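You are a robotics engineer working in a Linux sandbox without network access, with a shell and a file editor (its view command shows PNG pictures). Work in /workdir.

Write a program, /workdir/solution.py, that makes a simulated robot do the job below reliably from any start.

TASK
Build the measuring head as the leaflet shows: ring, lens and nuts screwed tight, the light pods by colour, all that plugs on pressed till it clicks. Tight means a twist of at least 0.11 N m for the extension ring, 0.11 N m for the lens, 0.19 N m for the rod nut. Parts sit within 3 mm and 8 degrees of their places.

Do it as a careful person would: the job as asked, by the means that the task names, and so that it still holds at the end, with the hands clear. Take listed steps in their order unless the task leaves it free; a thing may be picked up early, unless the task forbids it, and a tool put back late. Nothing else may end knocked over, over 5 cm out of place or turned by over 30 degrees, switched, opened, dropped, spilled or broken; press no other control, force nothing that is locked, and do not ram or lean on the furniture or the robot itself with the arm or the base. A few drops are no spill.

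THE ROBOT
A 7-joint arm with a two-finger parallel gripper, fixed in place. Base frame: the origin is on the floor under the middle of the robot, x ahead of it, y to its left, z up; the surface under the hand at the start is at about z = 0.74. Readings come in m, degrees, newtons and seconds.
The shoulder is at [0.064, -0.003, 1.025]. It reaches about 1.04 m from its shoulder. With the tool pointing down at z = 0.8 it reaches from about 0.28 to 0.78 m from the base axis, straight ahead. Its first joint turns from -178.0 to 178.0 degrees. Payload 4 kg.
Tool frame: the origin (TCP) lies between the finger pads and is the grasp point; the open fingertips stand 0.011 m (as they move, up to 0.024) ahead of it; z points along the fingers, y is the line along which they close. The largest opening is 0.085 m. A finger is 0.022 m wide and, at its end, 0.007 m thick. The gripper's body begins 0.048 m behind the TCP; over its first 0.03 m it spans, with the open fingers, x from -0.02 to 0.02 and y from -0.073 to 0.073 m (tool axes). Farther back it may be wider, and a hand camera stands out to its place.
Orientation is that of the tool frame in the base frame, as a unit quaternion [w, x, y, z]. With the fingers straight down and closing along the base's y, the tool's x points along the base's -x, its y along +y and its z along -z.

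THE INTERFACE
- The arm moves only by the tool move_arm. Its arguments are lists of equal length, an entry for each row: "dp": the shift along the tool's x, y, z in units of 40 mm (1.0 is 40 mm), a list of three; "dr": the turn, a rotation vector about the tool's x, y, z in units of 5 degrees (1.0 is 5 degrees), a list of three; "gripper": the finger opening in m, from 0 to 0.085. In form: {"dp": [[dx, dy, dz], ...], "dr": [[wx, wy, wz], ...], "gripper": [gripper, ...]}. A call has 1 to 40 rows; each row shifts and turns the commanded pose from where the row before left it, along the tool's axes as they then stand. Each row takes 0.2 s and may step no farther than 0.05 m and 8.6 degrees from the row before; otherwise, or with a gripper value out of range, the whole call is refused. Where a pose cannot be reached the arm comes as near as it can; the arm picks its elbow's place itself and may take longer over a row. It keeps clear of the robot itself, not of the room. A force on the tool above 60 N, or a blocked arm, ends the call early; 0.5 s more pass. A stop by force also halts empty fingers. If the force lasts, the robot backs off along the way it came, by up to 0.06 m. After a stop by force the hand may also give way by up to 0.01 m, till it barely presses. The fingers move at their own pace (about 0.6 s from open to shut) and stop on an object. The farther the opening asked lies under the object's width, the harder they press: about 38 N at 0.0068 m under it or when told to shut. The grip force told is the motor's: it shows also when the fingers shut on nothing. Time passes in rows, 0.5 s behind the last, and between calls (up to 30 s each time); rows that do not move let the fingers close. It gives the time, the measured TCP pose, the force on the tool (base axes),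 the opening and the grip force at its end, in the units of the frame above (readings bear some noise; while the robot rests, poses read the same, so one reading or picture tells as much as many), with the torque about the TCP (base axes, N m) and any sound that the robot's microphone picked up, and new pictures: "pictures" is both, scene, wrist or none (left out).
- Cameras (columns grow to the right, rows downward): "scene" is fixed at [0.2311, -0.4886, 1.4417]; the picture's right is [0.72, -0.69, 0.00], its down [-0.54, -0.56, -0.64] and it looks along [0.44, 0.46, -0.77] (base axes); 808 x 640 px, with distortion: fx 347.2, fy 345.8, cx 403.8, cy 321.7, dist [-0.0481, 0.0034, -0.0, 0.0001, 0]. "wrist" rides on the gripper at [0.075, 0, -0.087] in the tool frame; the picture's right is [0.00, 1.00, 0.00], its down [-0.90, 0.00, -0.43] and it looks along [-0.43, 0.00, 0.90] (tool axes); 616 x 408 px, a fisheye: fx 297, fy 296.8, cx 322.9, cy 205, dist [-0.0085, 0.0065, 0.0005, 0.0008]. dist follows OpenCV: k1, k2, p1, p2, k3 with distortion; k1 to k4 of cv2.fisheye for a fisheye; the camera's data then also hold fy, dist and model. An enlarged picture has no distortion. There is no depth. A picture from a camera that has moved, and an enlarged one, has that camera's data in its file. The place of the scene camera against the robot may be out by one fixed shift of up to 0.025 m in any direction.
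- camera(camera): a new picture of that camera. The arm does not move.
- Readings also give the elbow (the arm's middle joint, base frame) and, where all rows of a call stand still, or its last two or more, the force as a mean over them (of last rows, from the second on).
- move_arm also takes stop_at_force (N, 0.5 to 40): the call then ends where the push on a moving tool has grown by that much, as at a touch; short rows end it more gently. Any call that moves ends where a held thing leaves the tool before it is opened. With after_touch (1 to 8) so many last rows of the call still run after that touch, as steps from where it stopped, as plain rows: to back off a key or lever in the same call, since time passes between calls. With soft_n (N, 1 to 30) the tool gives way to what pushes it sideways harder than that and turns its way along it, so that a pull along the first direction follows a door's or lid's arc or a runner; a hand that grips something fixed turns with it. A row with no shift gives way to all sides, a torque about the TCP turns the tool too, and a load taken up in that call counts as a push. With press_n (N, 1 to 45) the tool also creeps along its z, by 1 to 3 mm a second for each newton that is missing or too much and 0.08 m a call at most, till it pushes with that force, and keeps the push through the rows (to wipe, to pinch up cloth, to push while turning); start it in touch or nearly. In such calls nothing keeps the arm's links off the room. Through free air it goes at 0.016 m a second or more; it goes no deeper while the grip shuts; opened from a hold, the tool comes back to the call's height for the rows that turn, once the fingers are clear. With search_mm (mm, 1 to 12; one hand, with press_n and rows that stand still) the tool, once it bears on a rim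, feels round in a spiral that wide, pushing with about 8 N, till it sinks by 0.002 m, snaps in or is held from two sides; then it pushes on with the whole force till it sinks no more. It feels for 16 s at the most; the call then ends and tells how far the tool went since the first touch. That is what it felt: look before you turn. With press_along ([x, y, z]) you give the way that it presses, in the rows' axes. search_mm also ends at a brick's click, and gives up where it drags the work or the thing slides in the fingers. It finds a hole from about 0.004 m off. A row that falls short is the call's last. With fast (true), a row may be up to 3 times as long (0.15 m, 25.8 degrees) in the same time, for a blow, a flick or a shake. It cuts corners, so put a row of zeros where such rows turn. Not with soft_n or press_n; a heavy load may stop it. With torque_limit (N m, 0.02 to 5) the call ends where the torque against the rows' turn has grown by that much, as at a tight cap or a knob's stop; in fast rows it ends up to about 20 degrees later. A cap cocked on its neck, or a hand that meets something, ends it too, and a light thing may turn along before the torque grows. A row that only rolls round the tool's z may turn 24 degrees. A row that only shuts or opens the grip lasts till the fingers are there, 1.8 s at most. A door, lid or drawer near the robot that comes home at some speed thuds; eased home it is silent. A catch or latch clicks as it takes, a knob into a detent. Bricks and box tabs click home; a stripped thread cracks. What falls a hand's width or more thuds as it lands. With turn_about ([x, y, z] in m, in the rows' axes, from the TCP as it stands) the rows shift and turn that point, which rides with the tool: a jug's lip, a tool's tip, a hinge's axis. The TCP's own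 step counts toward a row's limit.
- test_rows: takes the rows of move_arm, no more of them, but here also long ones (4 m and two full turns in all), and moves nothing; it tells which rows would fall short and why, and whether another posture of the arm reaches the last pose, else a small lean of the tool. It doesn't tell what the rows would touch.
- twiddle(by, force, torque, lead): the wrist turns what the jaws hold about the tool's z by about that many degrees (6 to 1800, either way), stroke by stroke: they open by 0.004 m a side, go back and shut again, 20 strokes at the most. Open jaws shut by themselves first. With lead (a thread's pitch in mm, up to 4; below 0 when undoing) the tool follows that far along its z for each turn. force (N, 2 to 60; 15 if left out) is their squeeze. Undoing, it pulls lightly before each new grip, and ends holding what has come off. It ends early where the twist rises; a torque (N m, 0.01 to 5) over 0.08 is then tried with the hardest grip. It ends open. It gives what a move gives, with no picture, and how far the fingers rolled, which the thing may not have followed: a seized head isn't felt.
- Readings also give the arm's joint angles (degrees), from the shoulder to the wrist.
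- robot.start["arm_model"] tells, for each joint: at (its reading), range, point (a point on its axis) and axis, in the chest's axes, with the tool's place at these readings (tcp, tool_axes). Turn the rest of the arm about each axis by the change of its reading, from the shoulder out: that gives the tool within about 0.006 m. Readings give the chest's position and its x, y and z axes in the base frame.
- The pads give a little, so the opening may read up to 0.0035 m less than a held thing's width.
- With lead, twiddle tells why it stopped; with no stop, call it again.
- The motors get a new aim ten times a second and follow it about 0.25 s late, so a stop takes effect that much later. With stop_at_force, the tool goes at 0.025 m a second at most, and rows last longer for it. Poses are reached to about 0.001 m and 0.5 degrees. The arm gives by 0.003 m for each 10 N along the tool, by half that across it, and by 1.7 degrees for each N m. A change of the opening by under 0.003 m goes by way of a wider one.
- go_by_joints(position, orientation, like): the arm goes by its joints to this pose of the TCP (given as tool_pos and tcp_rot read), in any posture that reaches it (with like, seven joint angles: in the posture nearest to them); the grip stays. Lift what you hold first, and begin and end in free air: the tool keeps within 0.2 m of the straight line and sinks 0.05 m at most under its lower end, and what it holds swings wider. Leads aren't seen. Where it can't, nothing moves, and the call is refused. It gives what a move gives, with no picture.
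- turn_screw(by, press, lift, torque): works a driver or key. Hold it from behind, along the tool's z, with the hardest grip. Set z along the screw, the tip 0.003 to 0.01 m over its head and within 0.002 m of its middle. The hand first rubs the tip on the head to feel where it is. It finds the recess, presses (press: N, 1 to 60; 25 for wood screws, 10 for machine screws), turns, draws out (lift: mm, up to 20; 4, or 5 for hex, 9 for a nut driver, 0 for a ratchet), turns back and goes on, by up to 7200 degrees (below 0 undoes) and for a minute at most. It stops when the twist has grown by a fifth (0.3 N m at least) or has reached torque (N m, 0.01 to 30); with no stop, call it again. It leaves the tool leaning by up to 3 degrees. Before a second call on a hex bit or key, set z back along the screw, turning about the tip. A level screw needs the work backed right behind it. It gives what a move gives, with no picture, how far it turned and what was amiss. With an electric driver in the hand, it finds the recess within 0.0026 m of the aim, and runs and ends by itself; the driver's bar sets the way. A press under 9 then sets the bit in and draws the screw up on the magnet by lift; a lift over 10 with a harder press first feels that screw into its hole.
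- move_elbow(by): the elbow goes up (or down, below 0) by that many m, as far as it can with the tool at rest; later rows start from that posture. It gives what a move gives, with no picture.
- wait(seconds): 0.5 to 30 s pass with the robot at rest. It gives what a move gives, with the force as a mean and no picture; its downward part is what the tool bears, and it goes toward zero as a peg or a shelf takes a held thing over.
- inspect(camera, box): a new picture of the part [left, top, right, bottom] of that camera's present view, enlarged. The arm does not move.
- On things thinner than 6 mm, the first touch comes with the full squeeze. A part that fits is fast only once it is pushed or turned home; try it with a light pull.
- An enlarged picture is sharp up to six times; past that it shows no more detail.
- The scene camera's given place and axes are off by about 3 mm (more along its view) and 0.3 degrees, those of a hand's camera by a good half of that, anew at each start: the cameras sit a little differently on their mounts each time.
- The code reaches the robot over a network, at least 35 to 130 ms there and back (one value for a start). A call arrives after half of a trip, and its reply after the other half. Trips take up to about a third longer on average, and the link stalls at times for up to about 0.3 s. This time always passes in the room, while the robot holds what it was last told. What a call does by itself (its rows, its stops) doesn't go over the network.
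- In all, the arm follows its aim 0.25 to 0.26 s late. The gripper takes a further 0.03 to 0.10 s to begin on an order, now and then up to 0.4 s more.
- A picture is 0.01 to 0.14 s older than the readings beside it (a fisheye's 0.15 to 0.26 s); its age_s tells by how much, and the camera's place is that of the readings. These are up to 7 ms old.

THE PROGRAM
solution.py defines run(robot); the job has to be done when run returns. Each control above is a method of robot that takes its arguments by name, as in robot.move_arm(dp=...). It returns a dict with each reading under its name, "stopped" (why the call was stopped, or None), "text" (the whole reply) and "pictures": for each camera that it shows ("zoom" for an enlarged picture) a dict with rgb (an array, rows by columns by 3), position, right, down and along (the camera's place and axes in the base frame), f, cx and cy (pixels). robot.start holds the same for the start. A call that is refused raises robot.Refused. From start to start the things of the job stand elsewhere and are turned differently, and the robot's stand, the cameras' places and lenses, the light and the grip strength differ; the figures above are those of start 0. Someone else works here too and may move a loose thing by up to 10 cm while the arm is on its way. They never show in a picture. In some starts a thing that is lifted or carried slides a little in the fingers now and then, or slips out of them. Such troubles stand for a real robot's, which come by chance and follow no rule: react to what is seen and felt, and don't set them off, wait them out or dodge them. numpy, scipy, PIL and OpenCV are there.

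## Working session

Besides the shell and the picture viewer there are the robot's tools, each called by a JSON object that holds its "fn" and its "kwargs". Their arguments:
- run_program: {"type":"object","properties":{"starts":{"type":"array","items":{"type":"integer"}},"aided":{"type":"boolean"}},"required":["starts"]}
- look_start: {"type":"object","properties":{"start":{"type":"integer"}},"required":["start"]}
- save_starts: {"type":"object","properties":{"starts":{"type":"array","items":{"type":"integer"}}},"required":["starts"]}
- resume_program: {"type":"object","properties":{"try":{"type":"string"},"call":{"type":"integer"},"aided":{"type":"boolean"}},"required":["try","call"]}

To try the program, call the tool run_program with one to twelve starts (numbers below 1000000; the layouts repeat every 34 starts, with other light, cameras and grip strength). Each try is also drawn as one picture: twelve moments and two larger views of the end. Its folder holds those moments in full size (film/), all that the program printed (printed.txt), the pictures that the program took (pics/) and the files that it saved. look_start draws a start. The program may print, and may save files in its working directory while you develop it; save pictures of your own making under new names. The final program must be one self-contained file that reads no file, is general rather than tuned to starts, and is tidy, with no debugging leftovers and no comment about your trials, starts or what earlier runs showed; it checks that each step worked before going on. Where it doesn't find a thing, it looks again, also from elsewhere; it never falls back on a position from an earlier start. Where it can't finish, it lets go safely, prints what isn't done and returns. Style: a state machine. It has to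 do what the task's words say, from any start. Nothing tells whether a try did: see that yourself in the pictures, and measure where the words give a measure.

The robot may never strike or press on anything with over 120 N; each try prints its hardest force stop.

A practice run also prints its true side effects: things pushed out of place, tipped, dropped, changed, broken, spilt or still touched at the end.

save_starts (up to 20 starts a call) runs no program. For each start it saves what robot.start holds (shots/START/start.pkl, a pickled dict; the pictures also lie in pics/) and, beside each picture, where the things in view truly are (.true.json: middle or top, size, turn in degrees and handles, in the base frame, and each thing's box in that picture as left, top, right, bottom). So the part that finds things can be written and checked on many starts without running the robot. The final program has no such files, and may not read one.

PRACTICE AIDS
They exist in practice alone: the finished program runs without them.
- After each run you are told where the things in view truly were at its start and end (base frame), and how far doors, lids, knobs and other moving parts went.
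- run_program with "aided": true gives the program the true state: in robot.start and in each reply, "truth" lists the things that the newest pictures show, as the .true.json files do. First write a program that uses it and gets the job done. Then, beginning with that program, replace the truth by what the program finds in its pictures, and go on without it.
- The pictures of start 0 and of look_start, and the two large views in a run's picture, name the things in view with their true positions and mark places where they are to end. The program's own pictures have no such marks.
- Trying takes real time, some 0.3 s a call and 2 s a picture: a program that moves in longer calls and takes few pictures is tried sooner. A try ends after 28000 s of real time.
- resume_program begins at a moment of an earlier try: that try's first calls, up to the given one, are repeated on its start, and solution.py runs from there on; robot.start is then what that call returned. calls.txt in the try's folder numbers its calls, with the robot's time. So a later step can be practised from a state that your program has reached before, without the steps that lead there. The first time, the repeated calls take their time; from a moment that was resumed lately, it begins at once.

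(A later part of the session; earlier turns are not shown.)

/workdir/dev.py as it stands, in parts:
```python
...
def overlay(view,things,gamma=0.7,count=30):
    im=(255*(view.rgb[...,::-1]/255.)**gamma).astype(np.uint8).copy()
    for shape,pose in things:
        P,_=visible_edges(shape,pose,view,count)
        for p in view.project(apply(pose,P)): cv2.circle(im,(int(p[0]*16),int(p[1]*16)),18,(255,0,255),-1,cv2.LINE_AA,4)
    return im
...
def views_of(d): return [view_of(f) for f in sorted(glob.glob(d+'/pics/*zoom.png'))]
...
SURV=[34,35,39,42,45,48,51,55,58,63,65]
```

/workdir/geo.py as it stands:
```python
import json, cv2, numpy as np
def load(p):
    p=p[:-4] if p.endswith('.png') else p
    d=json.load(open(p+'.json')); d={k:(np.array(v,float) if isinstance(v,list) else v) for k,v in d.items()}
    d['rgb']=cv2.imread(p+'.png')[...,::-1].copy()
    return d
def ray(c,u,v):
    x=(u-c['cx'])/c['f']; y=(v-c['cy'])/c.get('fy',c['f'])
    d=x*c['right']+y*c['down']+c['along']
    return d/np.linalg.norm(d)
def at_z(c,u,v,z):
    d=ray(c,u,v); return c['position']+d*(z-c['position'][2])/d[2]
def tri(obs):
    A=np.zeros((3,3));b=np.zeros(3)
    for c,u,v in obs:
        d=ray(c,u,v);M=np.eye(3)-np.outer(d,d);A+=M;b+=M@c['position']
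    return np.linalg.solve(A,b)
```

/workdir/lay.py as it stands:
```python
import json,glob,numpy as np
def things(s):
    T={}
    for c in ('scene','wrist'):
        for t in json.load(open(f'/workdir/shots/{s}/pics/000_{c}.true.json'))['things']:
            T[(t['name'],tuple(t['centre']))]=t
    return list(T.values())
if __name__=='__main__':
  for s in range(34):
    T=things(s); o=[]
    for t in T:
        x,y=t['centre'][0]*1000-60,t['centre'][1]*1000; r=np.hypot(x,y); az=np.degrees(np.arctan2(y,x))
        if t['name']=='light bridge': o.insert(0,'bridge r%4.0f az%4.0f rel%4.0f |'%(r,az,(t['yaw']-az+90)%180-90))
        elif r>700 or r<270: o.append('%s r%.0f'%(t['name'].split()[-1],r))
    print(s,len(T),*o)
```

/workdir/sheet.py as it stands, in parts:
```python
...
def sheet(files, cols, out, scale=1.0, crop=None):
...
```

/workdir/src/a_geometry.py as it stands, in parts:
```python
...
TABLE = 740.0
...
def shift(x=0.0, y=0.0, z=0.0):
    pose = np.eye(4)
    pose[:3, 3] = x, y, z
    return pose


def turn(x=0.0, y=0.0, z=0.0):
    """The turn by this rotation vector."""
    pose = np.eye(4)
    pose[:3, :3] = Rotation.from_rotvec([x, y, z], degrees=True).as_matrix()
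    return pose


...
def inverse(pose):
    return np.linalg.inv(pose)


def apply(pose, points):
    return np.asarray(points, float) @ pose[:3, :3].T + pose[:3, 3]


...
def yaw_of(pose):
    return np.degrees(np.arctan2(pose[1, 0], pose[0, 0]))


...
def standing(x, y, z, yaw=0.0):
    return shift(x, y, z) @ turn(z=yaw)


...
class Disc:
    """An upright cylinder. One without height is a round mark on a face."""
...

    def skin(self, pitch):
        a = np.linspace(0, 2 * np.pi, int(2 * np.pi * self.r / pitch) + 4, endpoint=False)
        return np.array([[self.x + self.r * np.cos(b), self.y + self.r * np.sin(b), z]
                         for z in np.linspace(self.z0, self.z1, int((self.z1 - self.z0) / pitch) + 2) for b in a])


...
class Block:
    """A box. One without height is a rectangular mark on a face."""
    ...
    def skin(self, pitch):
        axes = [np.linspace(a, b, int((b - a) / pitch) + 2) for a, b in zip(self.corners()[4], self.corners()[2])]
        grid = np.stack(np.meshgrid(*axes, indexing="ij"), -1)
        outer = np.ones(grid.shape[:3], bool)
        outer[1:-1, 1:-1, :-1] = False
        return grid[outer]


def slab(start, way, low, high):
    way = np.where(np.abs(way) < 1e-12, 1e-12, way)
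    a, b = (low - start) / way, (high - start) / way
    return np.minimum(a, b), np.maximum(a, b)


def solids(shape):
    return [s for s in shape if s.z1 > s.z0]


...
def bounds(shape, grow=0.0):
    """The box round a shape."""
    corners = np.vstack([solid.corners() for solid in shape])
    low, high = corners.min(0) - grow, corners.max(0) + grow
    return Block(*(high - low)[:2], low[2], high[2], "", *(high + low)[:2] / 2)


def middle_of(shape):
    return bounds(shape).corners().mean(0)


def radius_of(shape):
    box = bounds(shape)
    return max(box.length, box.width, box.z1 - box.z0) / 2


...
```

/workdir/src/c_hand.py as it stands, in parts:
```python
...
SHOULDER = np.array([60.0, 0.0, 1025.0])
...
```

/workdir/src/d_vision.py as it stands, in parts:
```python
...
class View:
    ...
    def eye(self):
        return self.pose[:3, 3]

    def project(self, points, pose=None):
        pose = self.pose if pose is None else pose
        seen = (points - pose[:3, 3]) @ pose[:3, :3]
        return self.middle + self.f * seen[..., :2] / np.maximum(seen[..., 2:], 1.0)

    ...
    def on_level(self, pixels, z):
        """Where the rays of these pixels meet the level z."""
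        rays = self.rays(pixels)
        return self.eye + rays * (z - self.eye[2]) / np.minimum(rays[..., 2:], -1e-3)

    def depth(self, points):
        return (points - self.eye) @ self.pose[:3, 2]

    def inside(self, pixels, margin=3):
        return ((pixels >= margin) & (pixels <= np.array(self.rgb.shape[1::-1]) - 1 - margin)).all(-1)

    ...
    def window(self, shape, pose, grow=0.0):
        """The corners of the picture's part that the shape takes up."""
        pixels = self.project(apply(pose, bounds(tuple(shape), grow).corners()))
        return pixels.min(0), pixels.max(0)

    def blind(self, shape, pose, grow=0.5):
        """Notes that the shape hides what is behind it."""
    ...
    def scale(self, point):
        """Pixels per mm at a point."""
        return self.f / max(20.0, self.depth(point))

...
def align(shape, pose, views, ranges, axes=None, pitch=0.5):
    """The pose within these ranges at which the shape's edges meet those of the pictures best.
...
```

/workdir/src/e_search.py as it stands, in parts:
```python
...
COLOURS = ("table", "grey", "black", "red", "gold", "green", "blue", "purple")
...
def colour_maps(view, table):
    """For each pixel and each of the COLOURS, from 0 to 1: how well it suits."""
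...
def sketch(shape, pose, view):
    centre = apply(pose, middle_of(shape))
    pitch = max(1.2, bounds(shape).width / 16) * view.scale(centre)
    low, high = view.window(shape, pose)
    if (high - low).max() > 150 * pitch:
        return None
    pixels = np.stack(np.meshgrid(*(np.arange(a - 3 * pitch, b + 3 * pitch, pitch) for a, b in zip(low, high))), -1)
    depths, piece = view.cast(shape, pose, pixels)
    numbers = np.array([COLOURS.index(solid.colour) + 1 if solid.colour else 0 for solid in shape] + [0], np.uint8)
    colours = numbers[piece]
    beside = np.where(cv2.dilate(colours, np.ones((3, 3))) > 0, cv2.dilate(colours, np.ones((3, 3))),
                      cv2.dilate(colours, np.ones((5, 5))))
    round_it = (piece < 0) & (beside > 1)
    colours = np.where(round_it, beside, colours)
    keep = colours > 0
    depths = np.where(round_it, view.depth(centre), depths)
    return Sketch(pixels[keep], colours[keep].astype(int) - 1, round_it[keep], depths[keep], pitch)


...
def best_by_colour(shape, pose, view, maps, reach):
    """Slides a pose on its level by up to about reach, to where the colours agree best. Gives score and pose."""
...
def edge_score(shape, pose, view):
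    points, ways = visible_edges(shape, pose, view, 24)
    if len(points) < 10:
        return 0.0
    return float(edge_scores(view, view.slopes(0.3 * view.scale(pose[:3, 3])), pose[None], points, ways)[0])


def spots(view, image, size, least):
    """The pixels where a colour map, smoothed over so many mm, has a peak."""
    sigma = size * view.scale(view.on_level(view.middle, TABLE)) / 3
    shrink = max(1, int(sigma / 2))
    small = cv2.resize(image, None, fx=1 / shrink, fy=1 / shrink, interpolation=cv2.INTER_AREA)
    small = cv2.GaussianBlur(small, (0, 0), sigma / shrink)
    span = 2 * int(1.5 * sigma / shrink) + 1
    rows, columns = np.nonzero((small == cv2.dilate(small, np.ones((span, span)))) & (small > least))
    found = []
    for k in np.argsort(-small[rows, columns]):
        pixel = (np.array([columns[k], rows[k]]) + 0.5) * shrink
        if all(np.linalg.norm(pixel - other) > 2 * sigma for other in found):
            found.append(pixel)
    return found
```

View /workdir/v/a.png

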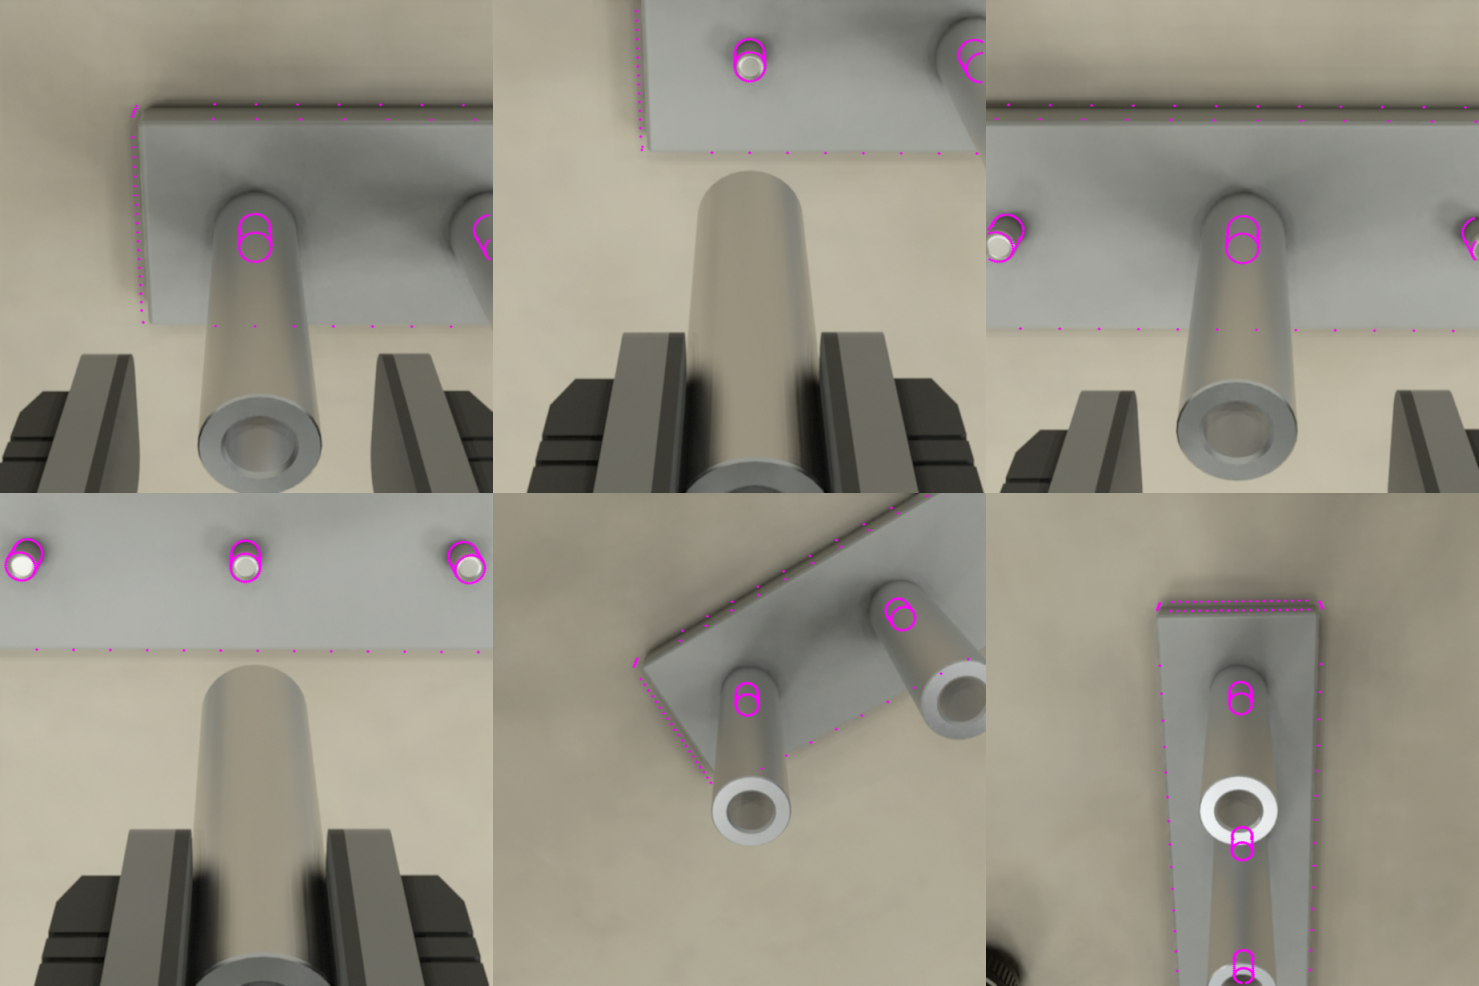

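```bash
cd /workdir && cat > src/b_parts.py <<'E'


# ---------------------------------------------------------------- the things of the job

PLATE_TOP, BRIDGE_SEAT, BRIDGE_TOP = 12.0, 82.0, 92.0
RODS = ((-82.0, 8.0), (82.0, 8.0))
LASER_PINS = ((-52.0, -46.0), (52.0, -46.0))
POD_PINS = ((-33.0, -17.0), (33.0, -17.0), (33.0, 17.0), (-33.0, 17.0))
RACK_PINS = (-69.0, -23.0, 23.0, 69.0)
POD_COLOURS = {"white": "grey", "blue": "blue", "green": "green", "red": "red"}

# The base plate is bolted to the bench. Its frame lies under the camera's header, x along the rods, y to the back.
BENCH = Block(1200, 690, 0, 0, y=107)
PLATE_SLAB = (Block(216, 112, 0, PLATE_TOP, "grey", y=-12),)
PLATE_TABS = tuple(piece for x in (-120, 120) for piece in (Block(24, 20, 0, 4, x=x, y=-12), Disc(4, 4, 7, "", x, -12)))
PLATE_FITTINGS = (Block(15.66, 15.66, PLATE_TOP, 16.9, "black"), Block(25.66, 6.7, PLATE_TOP, 16.9, "black", y=-46),
                  *(Disc(3.4, PLATE_TOP, 20, "gold", x, y) for x, y in LASER_PINS),
                  *(Disc(3.8, PLATE_TOP, 98.6, "", x, y) for x, y in RODS))
PLATE = PLATE_SLAB + PLATE_TABS + PLATE_FITTINGS
RACK_SLAB = (Block(183, 44, 0, 10, "grey"),)
RACK = RACK_SLAB + tuple(Disc(3, 10, 19, "", x) for x in RACK_PINS)
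# The leaflet's frame lies on its lower edge, with y up the sheet.
LEAFLET = (Block(430, 30, -3, 0, "grey", y=15), Block(430, 255, -3, 0, y=157.5))
LEAFLET_LEAN = turn(x=70)

UPRIGHT, ON_SIDE, ON_END, UPSIDE_DOWN = np.eye(4), turn(x=90), turn(y=90), turn(x=180)


@dataclass(frozen=True)
class Part:
    """A kind of part: how it looks, how it is held and how it is joined."""
    shape: tuple
    key: str  # the colour by which it is spotted
    body: object  # the piece that the pads close on
    floor: float  # the fingertips stay this high above its foot
    joint: str  # plug, screw or slide
    entry: float  # this high above its seat it is just free
    period: float = 0.0  # the turn after which it fits again; 0 for a round part
    count: int = 1
    twist: float = 0.0  # N m that count as tight
    lead: float = 0.0


def pod(colour):
    shape = Disc(8.85, 0, 14, colour), Disc(6.35, 15.3, 15.3, "grey"), Disc(5.6, 15.3, 15.3, "grey"), Disc(3.5, 0, 0)
    return Part(shape, colour, shape[0], 3.0, "plug", 7.0)


PARTS = {
    "camera": Part((Block(35.8, 35.8, 0, 24, "blue"), Disc(15.7, 24, 30, "grey"), Disc(13.4, 30, 30, "blue"),
                    Block(17, 17, 0, 0)), "blue", Block(36, 36, 0, 24), 5.0, "plug", 7.0, period=90),
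    "ring": Part((Disc(12.6, 0, 4, "gold"), Disc(15.7, 4, 16, "gold"), Disc(13.4, 16, 16), Disc(10, 0, 0)),
                 "gold", Disc(15.7, 4, 16), 6.5, "screw", 4.0, twist=0.11, lead=1.0),
    "lens": Part((Disc(12.6, 0, 4.5), Disc(15.9, 4.5, 30.4, "black"), Disc(12.9, 30.4, 35.4, "black"),
                  Disc(10.5, 37, 37)), "black", Disc(15.8, 4.5, 30), 11.0, "screw", 4.0, twist=0.11, lead=1.0),
    "filter": Part((Disc(15.65, 0, 11, "grey"), Disc(13.15, 11, 11, "purple"), Disc(13.15, 0, 0, "purple")),
                   "purple", Disc(15.65, 0, 11), 2.5, "plug", 6.5),
    "driver": Part((Block(43.8, 19.8, 0, 12, "green"), *(Block(1.7, 15.8, 12, 18, x=5 * k) for k in range(-3, 4)),
                    Block(27, 8, 0, 0)), "green", Block(44, 20, 0, 12), 3.0, "plug", 7.0, period=180),
    "laser": Part((Disc(6.9, 0, 16, "black"), Disc(6.9, 16, 25, "gold"), Disc(6.9, 25, 31, "black"),
                   Disc(6.9, 31, 40.5, "gold"), Disc(5.5, 42, 42, "gold"), Disc(2.4, 42, 42)),
                  "gold", Disc(7, 0, 41), 18.0, "plug", 10.0, count=2),
    "tube": Part((Disc(7.75, 0, 70, "grey"), Disc(4.9, 70, 70), Disc(4.9, 0, 0)),
                 "grey", Disc(8, 0, 70), 46.0, "slide", 88.0, count=2),
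    "bridge": Part((Block(191.8, 57.6, 0, 10, "black"), Disc(19, 10, 10), Disc(19, 0, 0),
                    *(Disc(4.65, z, z, "", x, y) for x, y in RODS for z in (0, 10)),
                    *(Block(40, 8, 10, 10, "gold", x, -23) for x in (-72, 72)),
                    *(Disc(r, 10, 10, "", x, y) for r in (11.6, 6.8) for x, y in POD_PINS),
                    *(Disc(2.9, 10, 16, "", x, y) for x, y in POD_PINS)),
                   "black", Block(192, 58, 0, 10), 1.8, "slide", 18.0, period=360),
    "nut": Part((Disc(12.75, 0, 14.5, "red"), Disc(4.35, 14.5, 14.5), Disc(4.35, 0, 0)),
                "red", Disc(12.75, 0, 14.5), 3.5, "screw", 8.0, count=2, twist=0.19, lead=1.15),
    **{name + " pod": pod(colour) for name, colour in POD_COLOURS.items()},
}

# The steps of the leaflet up to the pods, whose seats are read off the bridge: part and seat in the plate's frame.
STEPS = (("camera", shift(z=PLATE_TOP)), ("ring", shift(z=38)), ("lens", shift(z=50)), ("filter", shift(z=81)),
         ("driver", shift(0, -46, PLATE_TOP)), *(("laser", shift(x, y, PLATE_TOP)) for x, y in LASER_PINS),
         *(("tube", shift(x, y, PLATE_TOP)) for x, y in RODS), ("bridge", shift(z=BRIDGE_SEAT)),
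         *(("nut", shift(x, y, BRIDGE_TOP)) for x, y in RODS))


@dataclass(eq=False)
class Thing:
    kind: str
    pose: np.ndarray
    score: float = 1.0

    @property
    def part(self):
        return PARTS[self.kind]

    @property
    def middle(self):
        return apply(self.pose, middle_of(self.part.shape))


def resting(shape, rest, yaw, point):
    """The pose in which a shape, laid as rest says, has its middle over a point and its underside on its level."""
    pose = turn(z=yaw) @ rest
    middle, corners = apply(pose, middle_of(shape)), apply(pose, bounds(shape).corners())
    return shift(point[0] - middle[0], point[1] - middle[1], point[2] - corners[:, 2].min()) @ pose


def rests_of(part):
    """The ways in which a part can rest, each with the turn after which it looks the same."""
    rests = [(UPRIGHT, part.period), (UPSIDE_DOWN, part.period)]
    if part.period < 360:
        rests.append((ON_SIDE, 360))
    if part.period == 180:
        rests.append((ON_END, 360))
    return rests
E
python - <<'E'
p='src/e_search.py'; s=open(p).read()
s=s.replace('''    centre = apply(pose, middle_of(shape))
    pitch = max(1.2, bounds(shape).width / 16) * view.scale(centre)
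    low, high = view.window(shape, pose)
    if (high - low).max() > 150 * pitch:
''','''    coloured = tuple(solid for solid in shape if solid.colour)
    centre = apply(pose, middle_of(coloured))
    pitch = np.clip(bounds(coloured).length / 22, 1.3, 5.0) * view.scale(centre)
    low, high = view.window(coloured, pose)
    if (high - low).max() > 200 * pitch:
''')
s=s.replace('''    centre = apply(pose, middle_of(shape))
    grid = np.stack''','''    centre = apply(pose, middle_of(tuple(solid for solid in shape if solid.colour)))
    grid = np.stack''')
s=s.replace('''    sigma = size * view.scale(view.on_level(view.middle, TABLE)) / 3
''','''    sigma = size * view.scale(view.on_level(np.array(image.shape[::-1]) / 2, TABLE)) / 3
''')
s+='''

def snap(shape, pose, view, reach, swing):
    """Moves a pose on its level onto the edges of a picture."""
    for pitch in (reach / 3, reach / 9):
        axes = shift(*apply(pose, middle_of(shape)))
        pose = align(shape, pose, [view], [reach, reach, 0, 0, 0, swing], axes, max(pitch, 0.4))
        reach, swing = reach / 3, swing / 3
    return pose


def find_slab(slab_shape, view, maps, admits):
    """The poses at which a grey slab may lie on the table."""
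    box, found = bounds(slab_shape), []
    for pixel in spots(view, maps[..., COLOURS.index("grey")], box.width, 0.4):
        point = view.on_level(pixel, TABLE + box.z1)
        if admits(point):
            trials = [best_by_colour(slab_shape, resting(slab_shape, UPRIGHT, yaw, [*point[:2], TABLE]), view, maps, 40)
                      for yaw in range(0, 180, 10)]
            score, pose = max(trials, key=lambda trial: trial[0])
            if score > 0.6:
                found.append((score, pose))
    return found


def find_plate(view, maps):
    """The best pose for the base plate, with its score."""
    found = [(0.0, None)]
    for score, pose in find_slab(PLATE_SLAB, view, maps, lambda point: np.linalg.norm(point - SHOULDER) < 900):
        middle = shift(*middle_of(PLATE_SLAB))
        for yaw in (0, 180):
            trial = snap(PLATE, pose @ middle @ turn(z=yaw) @ inverse(middle), view, 8, 7)
            found.append((score * edge_score(PLATE_FITTINGS[:4], trial, view), trial))
    return max(found, key=lambda trial: trial[0])


def find_rack(view, maps, admits):
    """The best pose for the tubes' rack, with its score."""
    found = [(0.0, None)]
    for score, pose in find_slab(RACK_SLAB, view, maps, admits):
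        pose = snap(RACK_SLAB, snap(RACK_SLAB, pose, view, 12, 7), view, 3, 2)
        found.append((score * edge_score(RACK_SLAB, pose, view), pose))
    return max(found, key=lambda trial: trial[0])


def find_leaflet(view, maps, plate):
    """The best pose for the leaflet behind the plate, with its score."""
    trials = [best_by_colour(LEAFLET, plate @ standing(x, y, 0, yaw) @ LEAFLET_LEAN, view, maps, 70)
              for x in (-120, 0, 120) for y in (130, 230) for yaw in range(-20, 21, 4)]
    score, pose = max(trials, key=lambda trial: trial[0])
    axes = shift(*pose[:3, 3]) @ turn(z=yaw_of(pose))
    for ranges, pitch in (([24, 12, 0, 0, 0, 4], 4), ([4, 4, 0, 0, 0, 1], 1.5)):
        pose = align(LEAFLET, pose, [view], ranges, axes, pitch)
    return score, pose


def guesses(kind, point, level, view, maps, rests):
    """For each way of resting, the best pose by colour of a part near a point."""
    part = PARTS[kind]
    size = radius_of(part.shape)
    for rest, period in rests:
        stride = 10 if size > 50 else 15 if period < 360 else 22.5
        trials = [best_by_colour(part.shape, resting(part.shape, rest, yaw, [*point[:2], level]), view, maps, 0.8 * size + 4)
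                  for yaw in np.arange(0, period or 1, stride)]
        score, pose = max(trials, key=lambda trial: trial[0])
        if score > 0.5:
            pose = snap(part.shape, pose, view, 2.5 + size / 20, 0.7 * stride if period else 0)
            score = best_by_colour(part.shape, pose, view, maps, 2)[0]
            yield Thing(kind, pose, score * edge_score(part.shape, pose, view))


def overlap(thing, other):
    """Whether two things would take up the same room."""
    for one, two in ((thing, other), (other, thing)):
        inner = middle_of(one.part.shape) + 0.4 * (bounds(one.part.shape).corners() - middle_of(one.part.shape))
        points = apply(inverse(two.pose) @ one.pose, np.vstack([inner, inner.mean(0)]))
        if min(solid.distance(points).min() for solid in solids(two.part.shape)) < 1.0:
            return True
    return False
'''
open(p,'w').write(s)
p='src/a_geometry.py'; s=open(p).read()
s=s.replace('''    def skin(self, pitch):
        a = np''','''    def distance(self, points):
        """How far the points lie outside the solid; below 0 inside."""
        return outside([np.hypot(points[..., 0] - self.x, points[..., 1] - self.y) - self.r,
                        np.maximum(self.z0 - points[..., 2], points[..., 2] - self.z1)])

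    def skin(self, pitch):
        a = np''')
s=s.replace('''    def skin(self, pitch):
        axes =''','''    def distance(self, points):
        return outside([np.abs(points[..., 0] - self.x) - self.length / 2, np.abs(points[..., 1] - self.y) - self.width / 2,
                        np.maximum(self.z0 - points[..., 2], points[..., 2] - self.z1)])

    def skin(self, pitch):
        axes =''')
s=s.replace('''def slab(start''','''def outside(excesses):
    return np.sqrt(sum(np.maximum(e, 0) ** 2 for e in excesses)) + np.minimum(reduce(np.maximum, excesses), 0)


def slab(start''')
s=s.replace('''        outer[1:-1, 1:-1, :-1] = False''','''        outer[1:-1, 1:-1, 1:-1] = False''')
open(p,'w').write(s)
E
cat > p2.py <<'E'
from dev import *
PL=pickle.load(open('plates.pkl','rb')); ims=[]; OUT={}
for s in SURV:
    t=time.time(); vs=views_of(f'runs/019_start{s}'); P,tint=PL[s]
    lf=[]; rk=[]
    for v in vs:
        m=None
        if v.inside(v.project(apply(P,[0,180,0])),60) and v.depth(apply(P,[0,180,0]))>50:
            m=colour_maps(v,tint); lf.append((*find_leaflet(v,m,P),v))
    L=max(lf,key=lambda t:t[0])
    def admits(pt):
        q=apply(inverse(P),pt); return BENCH.distance(q*[1,1,0])<=0 and PLATE_SLAB[0].distance(q)>10
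    for v in vs[:8]:
        v.blind(LEAFLET,L[1],8); v.blind(PLATE,P,2)
        rk.append((*find_rack(v,colour_maps(v,tint),admits),v))
    R=max(rk,key=lambda t:t[0]); OUT[s]=(L[1],R[1])
    print(s,[(round(x[0],2),(inverse(P)@x[1])[:2,3].round(0).tolist(),round(yaw_of(inverse(P)@x[1]))) for x in lf],'rack',[round(x[0],2) for x in rk],round(time.time()-t,1))
    v=L[2]; v.cover[:]=np.inf
    ims.append(overlay(v,[(LEAFLET,L[1]),(RACK,R[1])],count=80))
pickle.dump(OUT,open('fix.pkl','wb')); grid(ims,4,'v/a.png',0.62)
E
python p2.py
```

```text
34 [(0.92, [184.0, 163.0], 2), (0.88, [69.0, 141.0], 4)] rack [0.0, 0.0, 0.31, 0.49, 0.42, 0.38, 0.41, 0.39] 9.2
35 [(0.89, [-25.0, 159.0], 4), (0.86, [-19.0, 152.0], 6)] rack [0.2, 0.28, 0.0, 0.41, 0.0, 0.46, 0.0, 0.14] 6.4
39 [(0.84, [-20.0, 228.0], 0)] rack [0.55, 0.43, 0.33, 0.45, 0.0, 0.42, 0.0, 0.0] 5.0
42 [(0.93, [90.0, 162.0], 10)] rack [0.43, 0.39, 0.42, 0.38, 0.0, 0.0, 0.0, 0.52] 6.5
45 [(0.87, [-54.0, 222.0], -6)] rack [0.0, 0.0, 0.0, 0.43, 0.0, 0.46, 0.0, 0.0] 4.9
48 [(0.9, [-90.0, 208.0], 8)] rack [0.0, 0.0, 0.0, 0.35, 0.0, 0.47, 0.0, 0.0] 5.5
51 [(0.84, [-45.0, 191.0], 7)] rack [0.0, 0.0, 0.0, 0.0, 0.0, 0.45, 0.0, 0.58] 9.4
55 [(0.92, [-33.0, 230.0], -4)] rack [0.0, 0.0, 0.0, 0.5, 0.0, 0.57, 0.0, 0.0] 5.0
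58 [(0.88, [73.0, 208.0], 0)] rack [0.18, 0.3, 0.0, 0.46, 0.0, 0.28, 0.0, 0.0] 5.0
63 [(0.89, [-21.0, 234.0], 2)] rack [0.25, 0.46, 0.0, 0.44, 0.0, 0.25, 0.0, 0.28] 5.2
65 [(0.96, [-99.0, 178.0], 11)] rack [0.0, 0.0, 0.0, 0.0, 0.4, 0.4, 0.5, 0.32] 11.1
```

View /workdir/v/a.png

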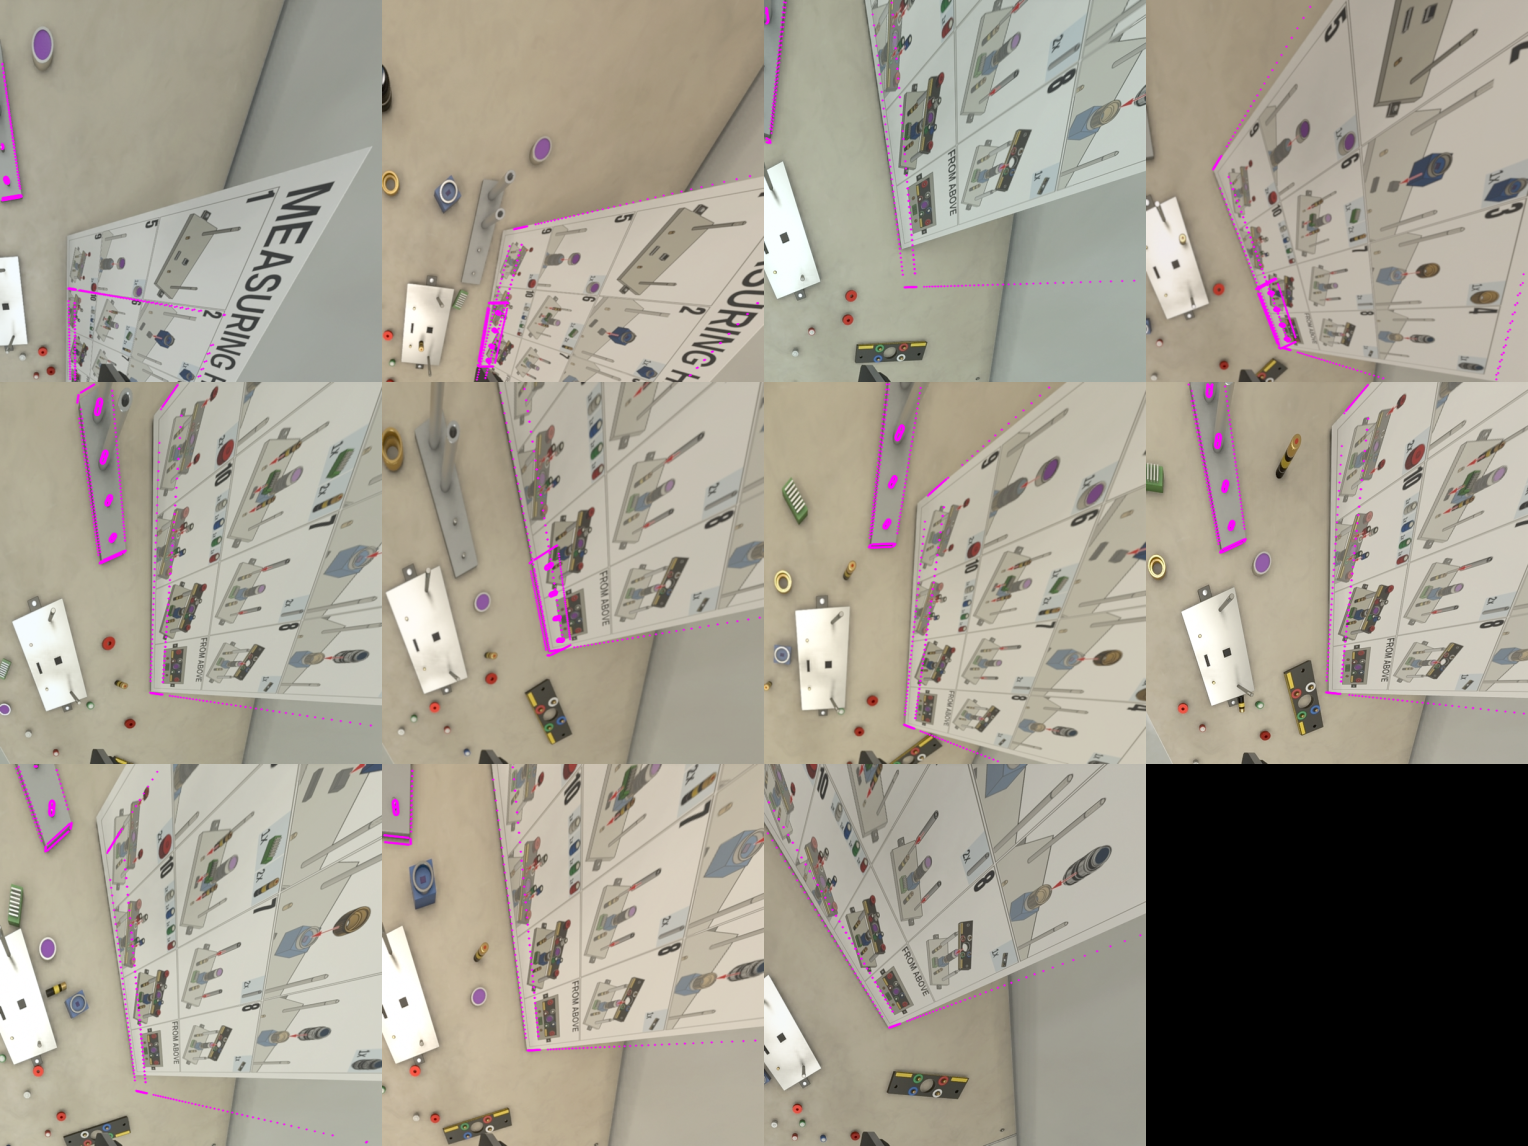

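```bash
cd /workdir; ls; wc -l src/*.py *.py
```

```text
c1.py
d1.py
d2.py
d3.py
dev.py
devlog.py
dims.pkl
dims.py
fix.pkl
geo.py
lay.py
mk.sh
mount2.npy
mount2.pkl
p1.py
p2.py
pics
plates.pkl
r1.py
runs
sheet.py
shots
solution.py
src
start0
t1.py
v
x1.py
xlib.py
xm.py
  211 src/a_geometry.py
  112 src/b_parts.py
   26 src/c_hand.py
  217 src/d_vision.py
  212 src/e_search.py
  127 src/f_arm.py
   34 c1.py
   18 d1.py
   10 d2.py
   13 d3.py
   21 dev.py
    7 devlog.py
   62 dims.py
   17 geo.py
   15 lay.py
   31 p1.py
   20 p2.py
   11 r1.py
   18 sheet.py
  573 solution.py
   17 t1.py
    9 x1.py
   55 xlib.py
   81 xm.py
 1917 total
```

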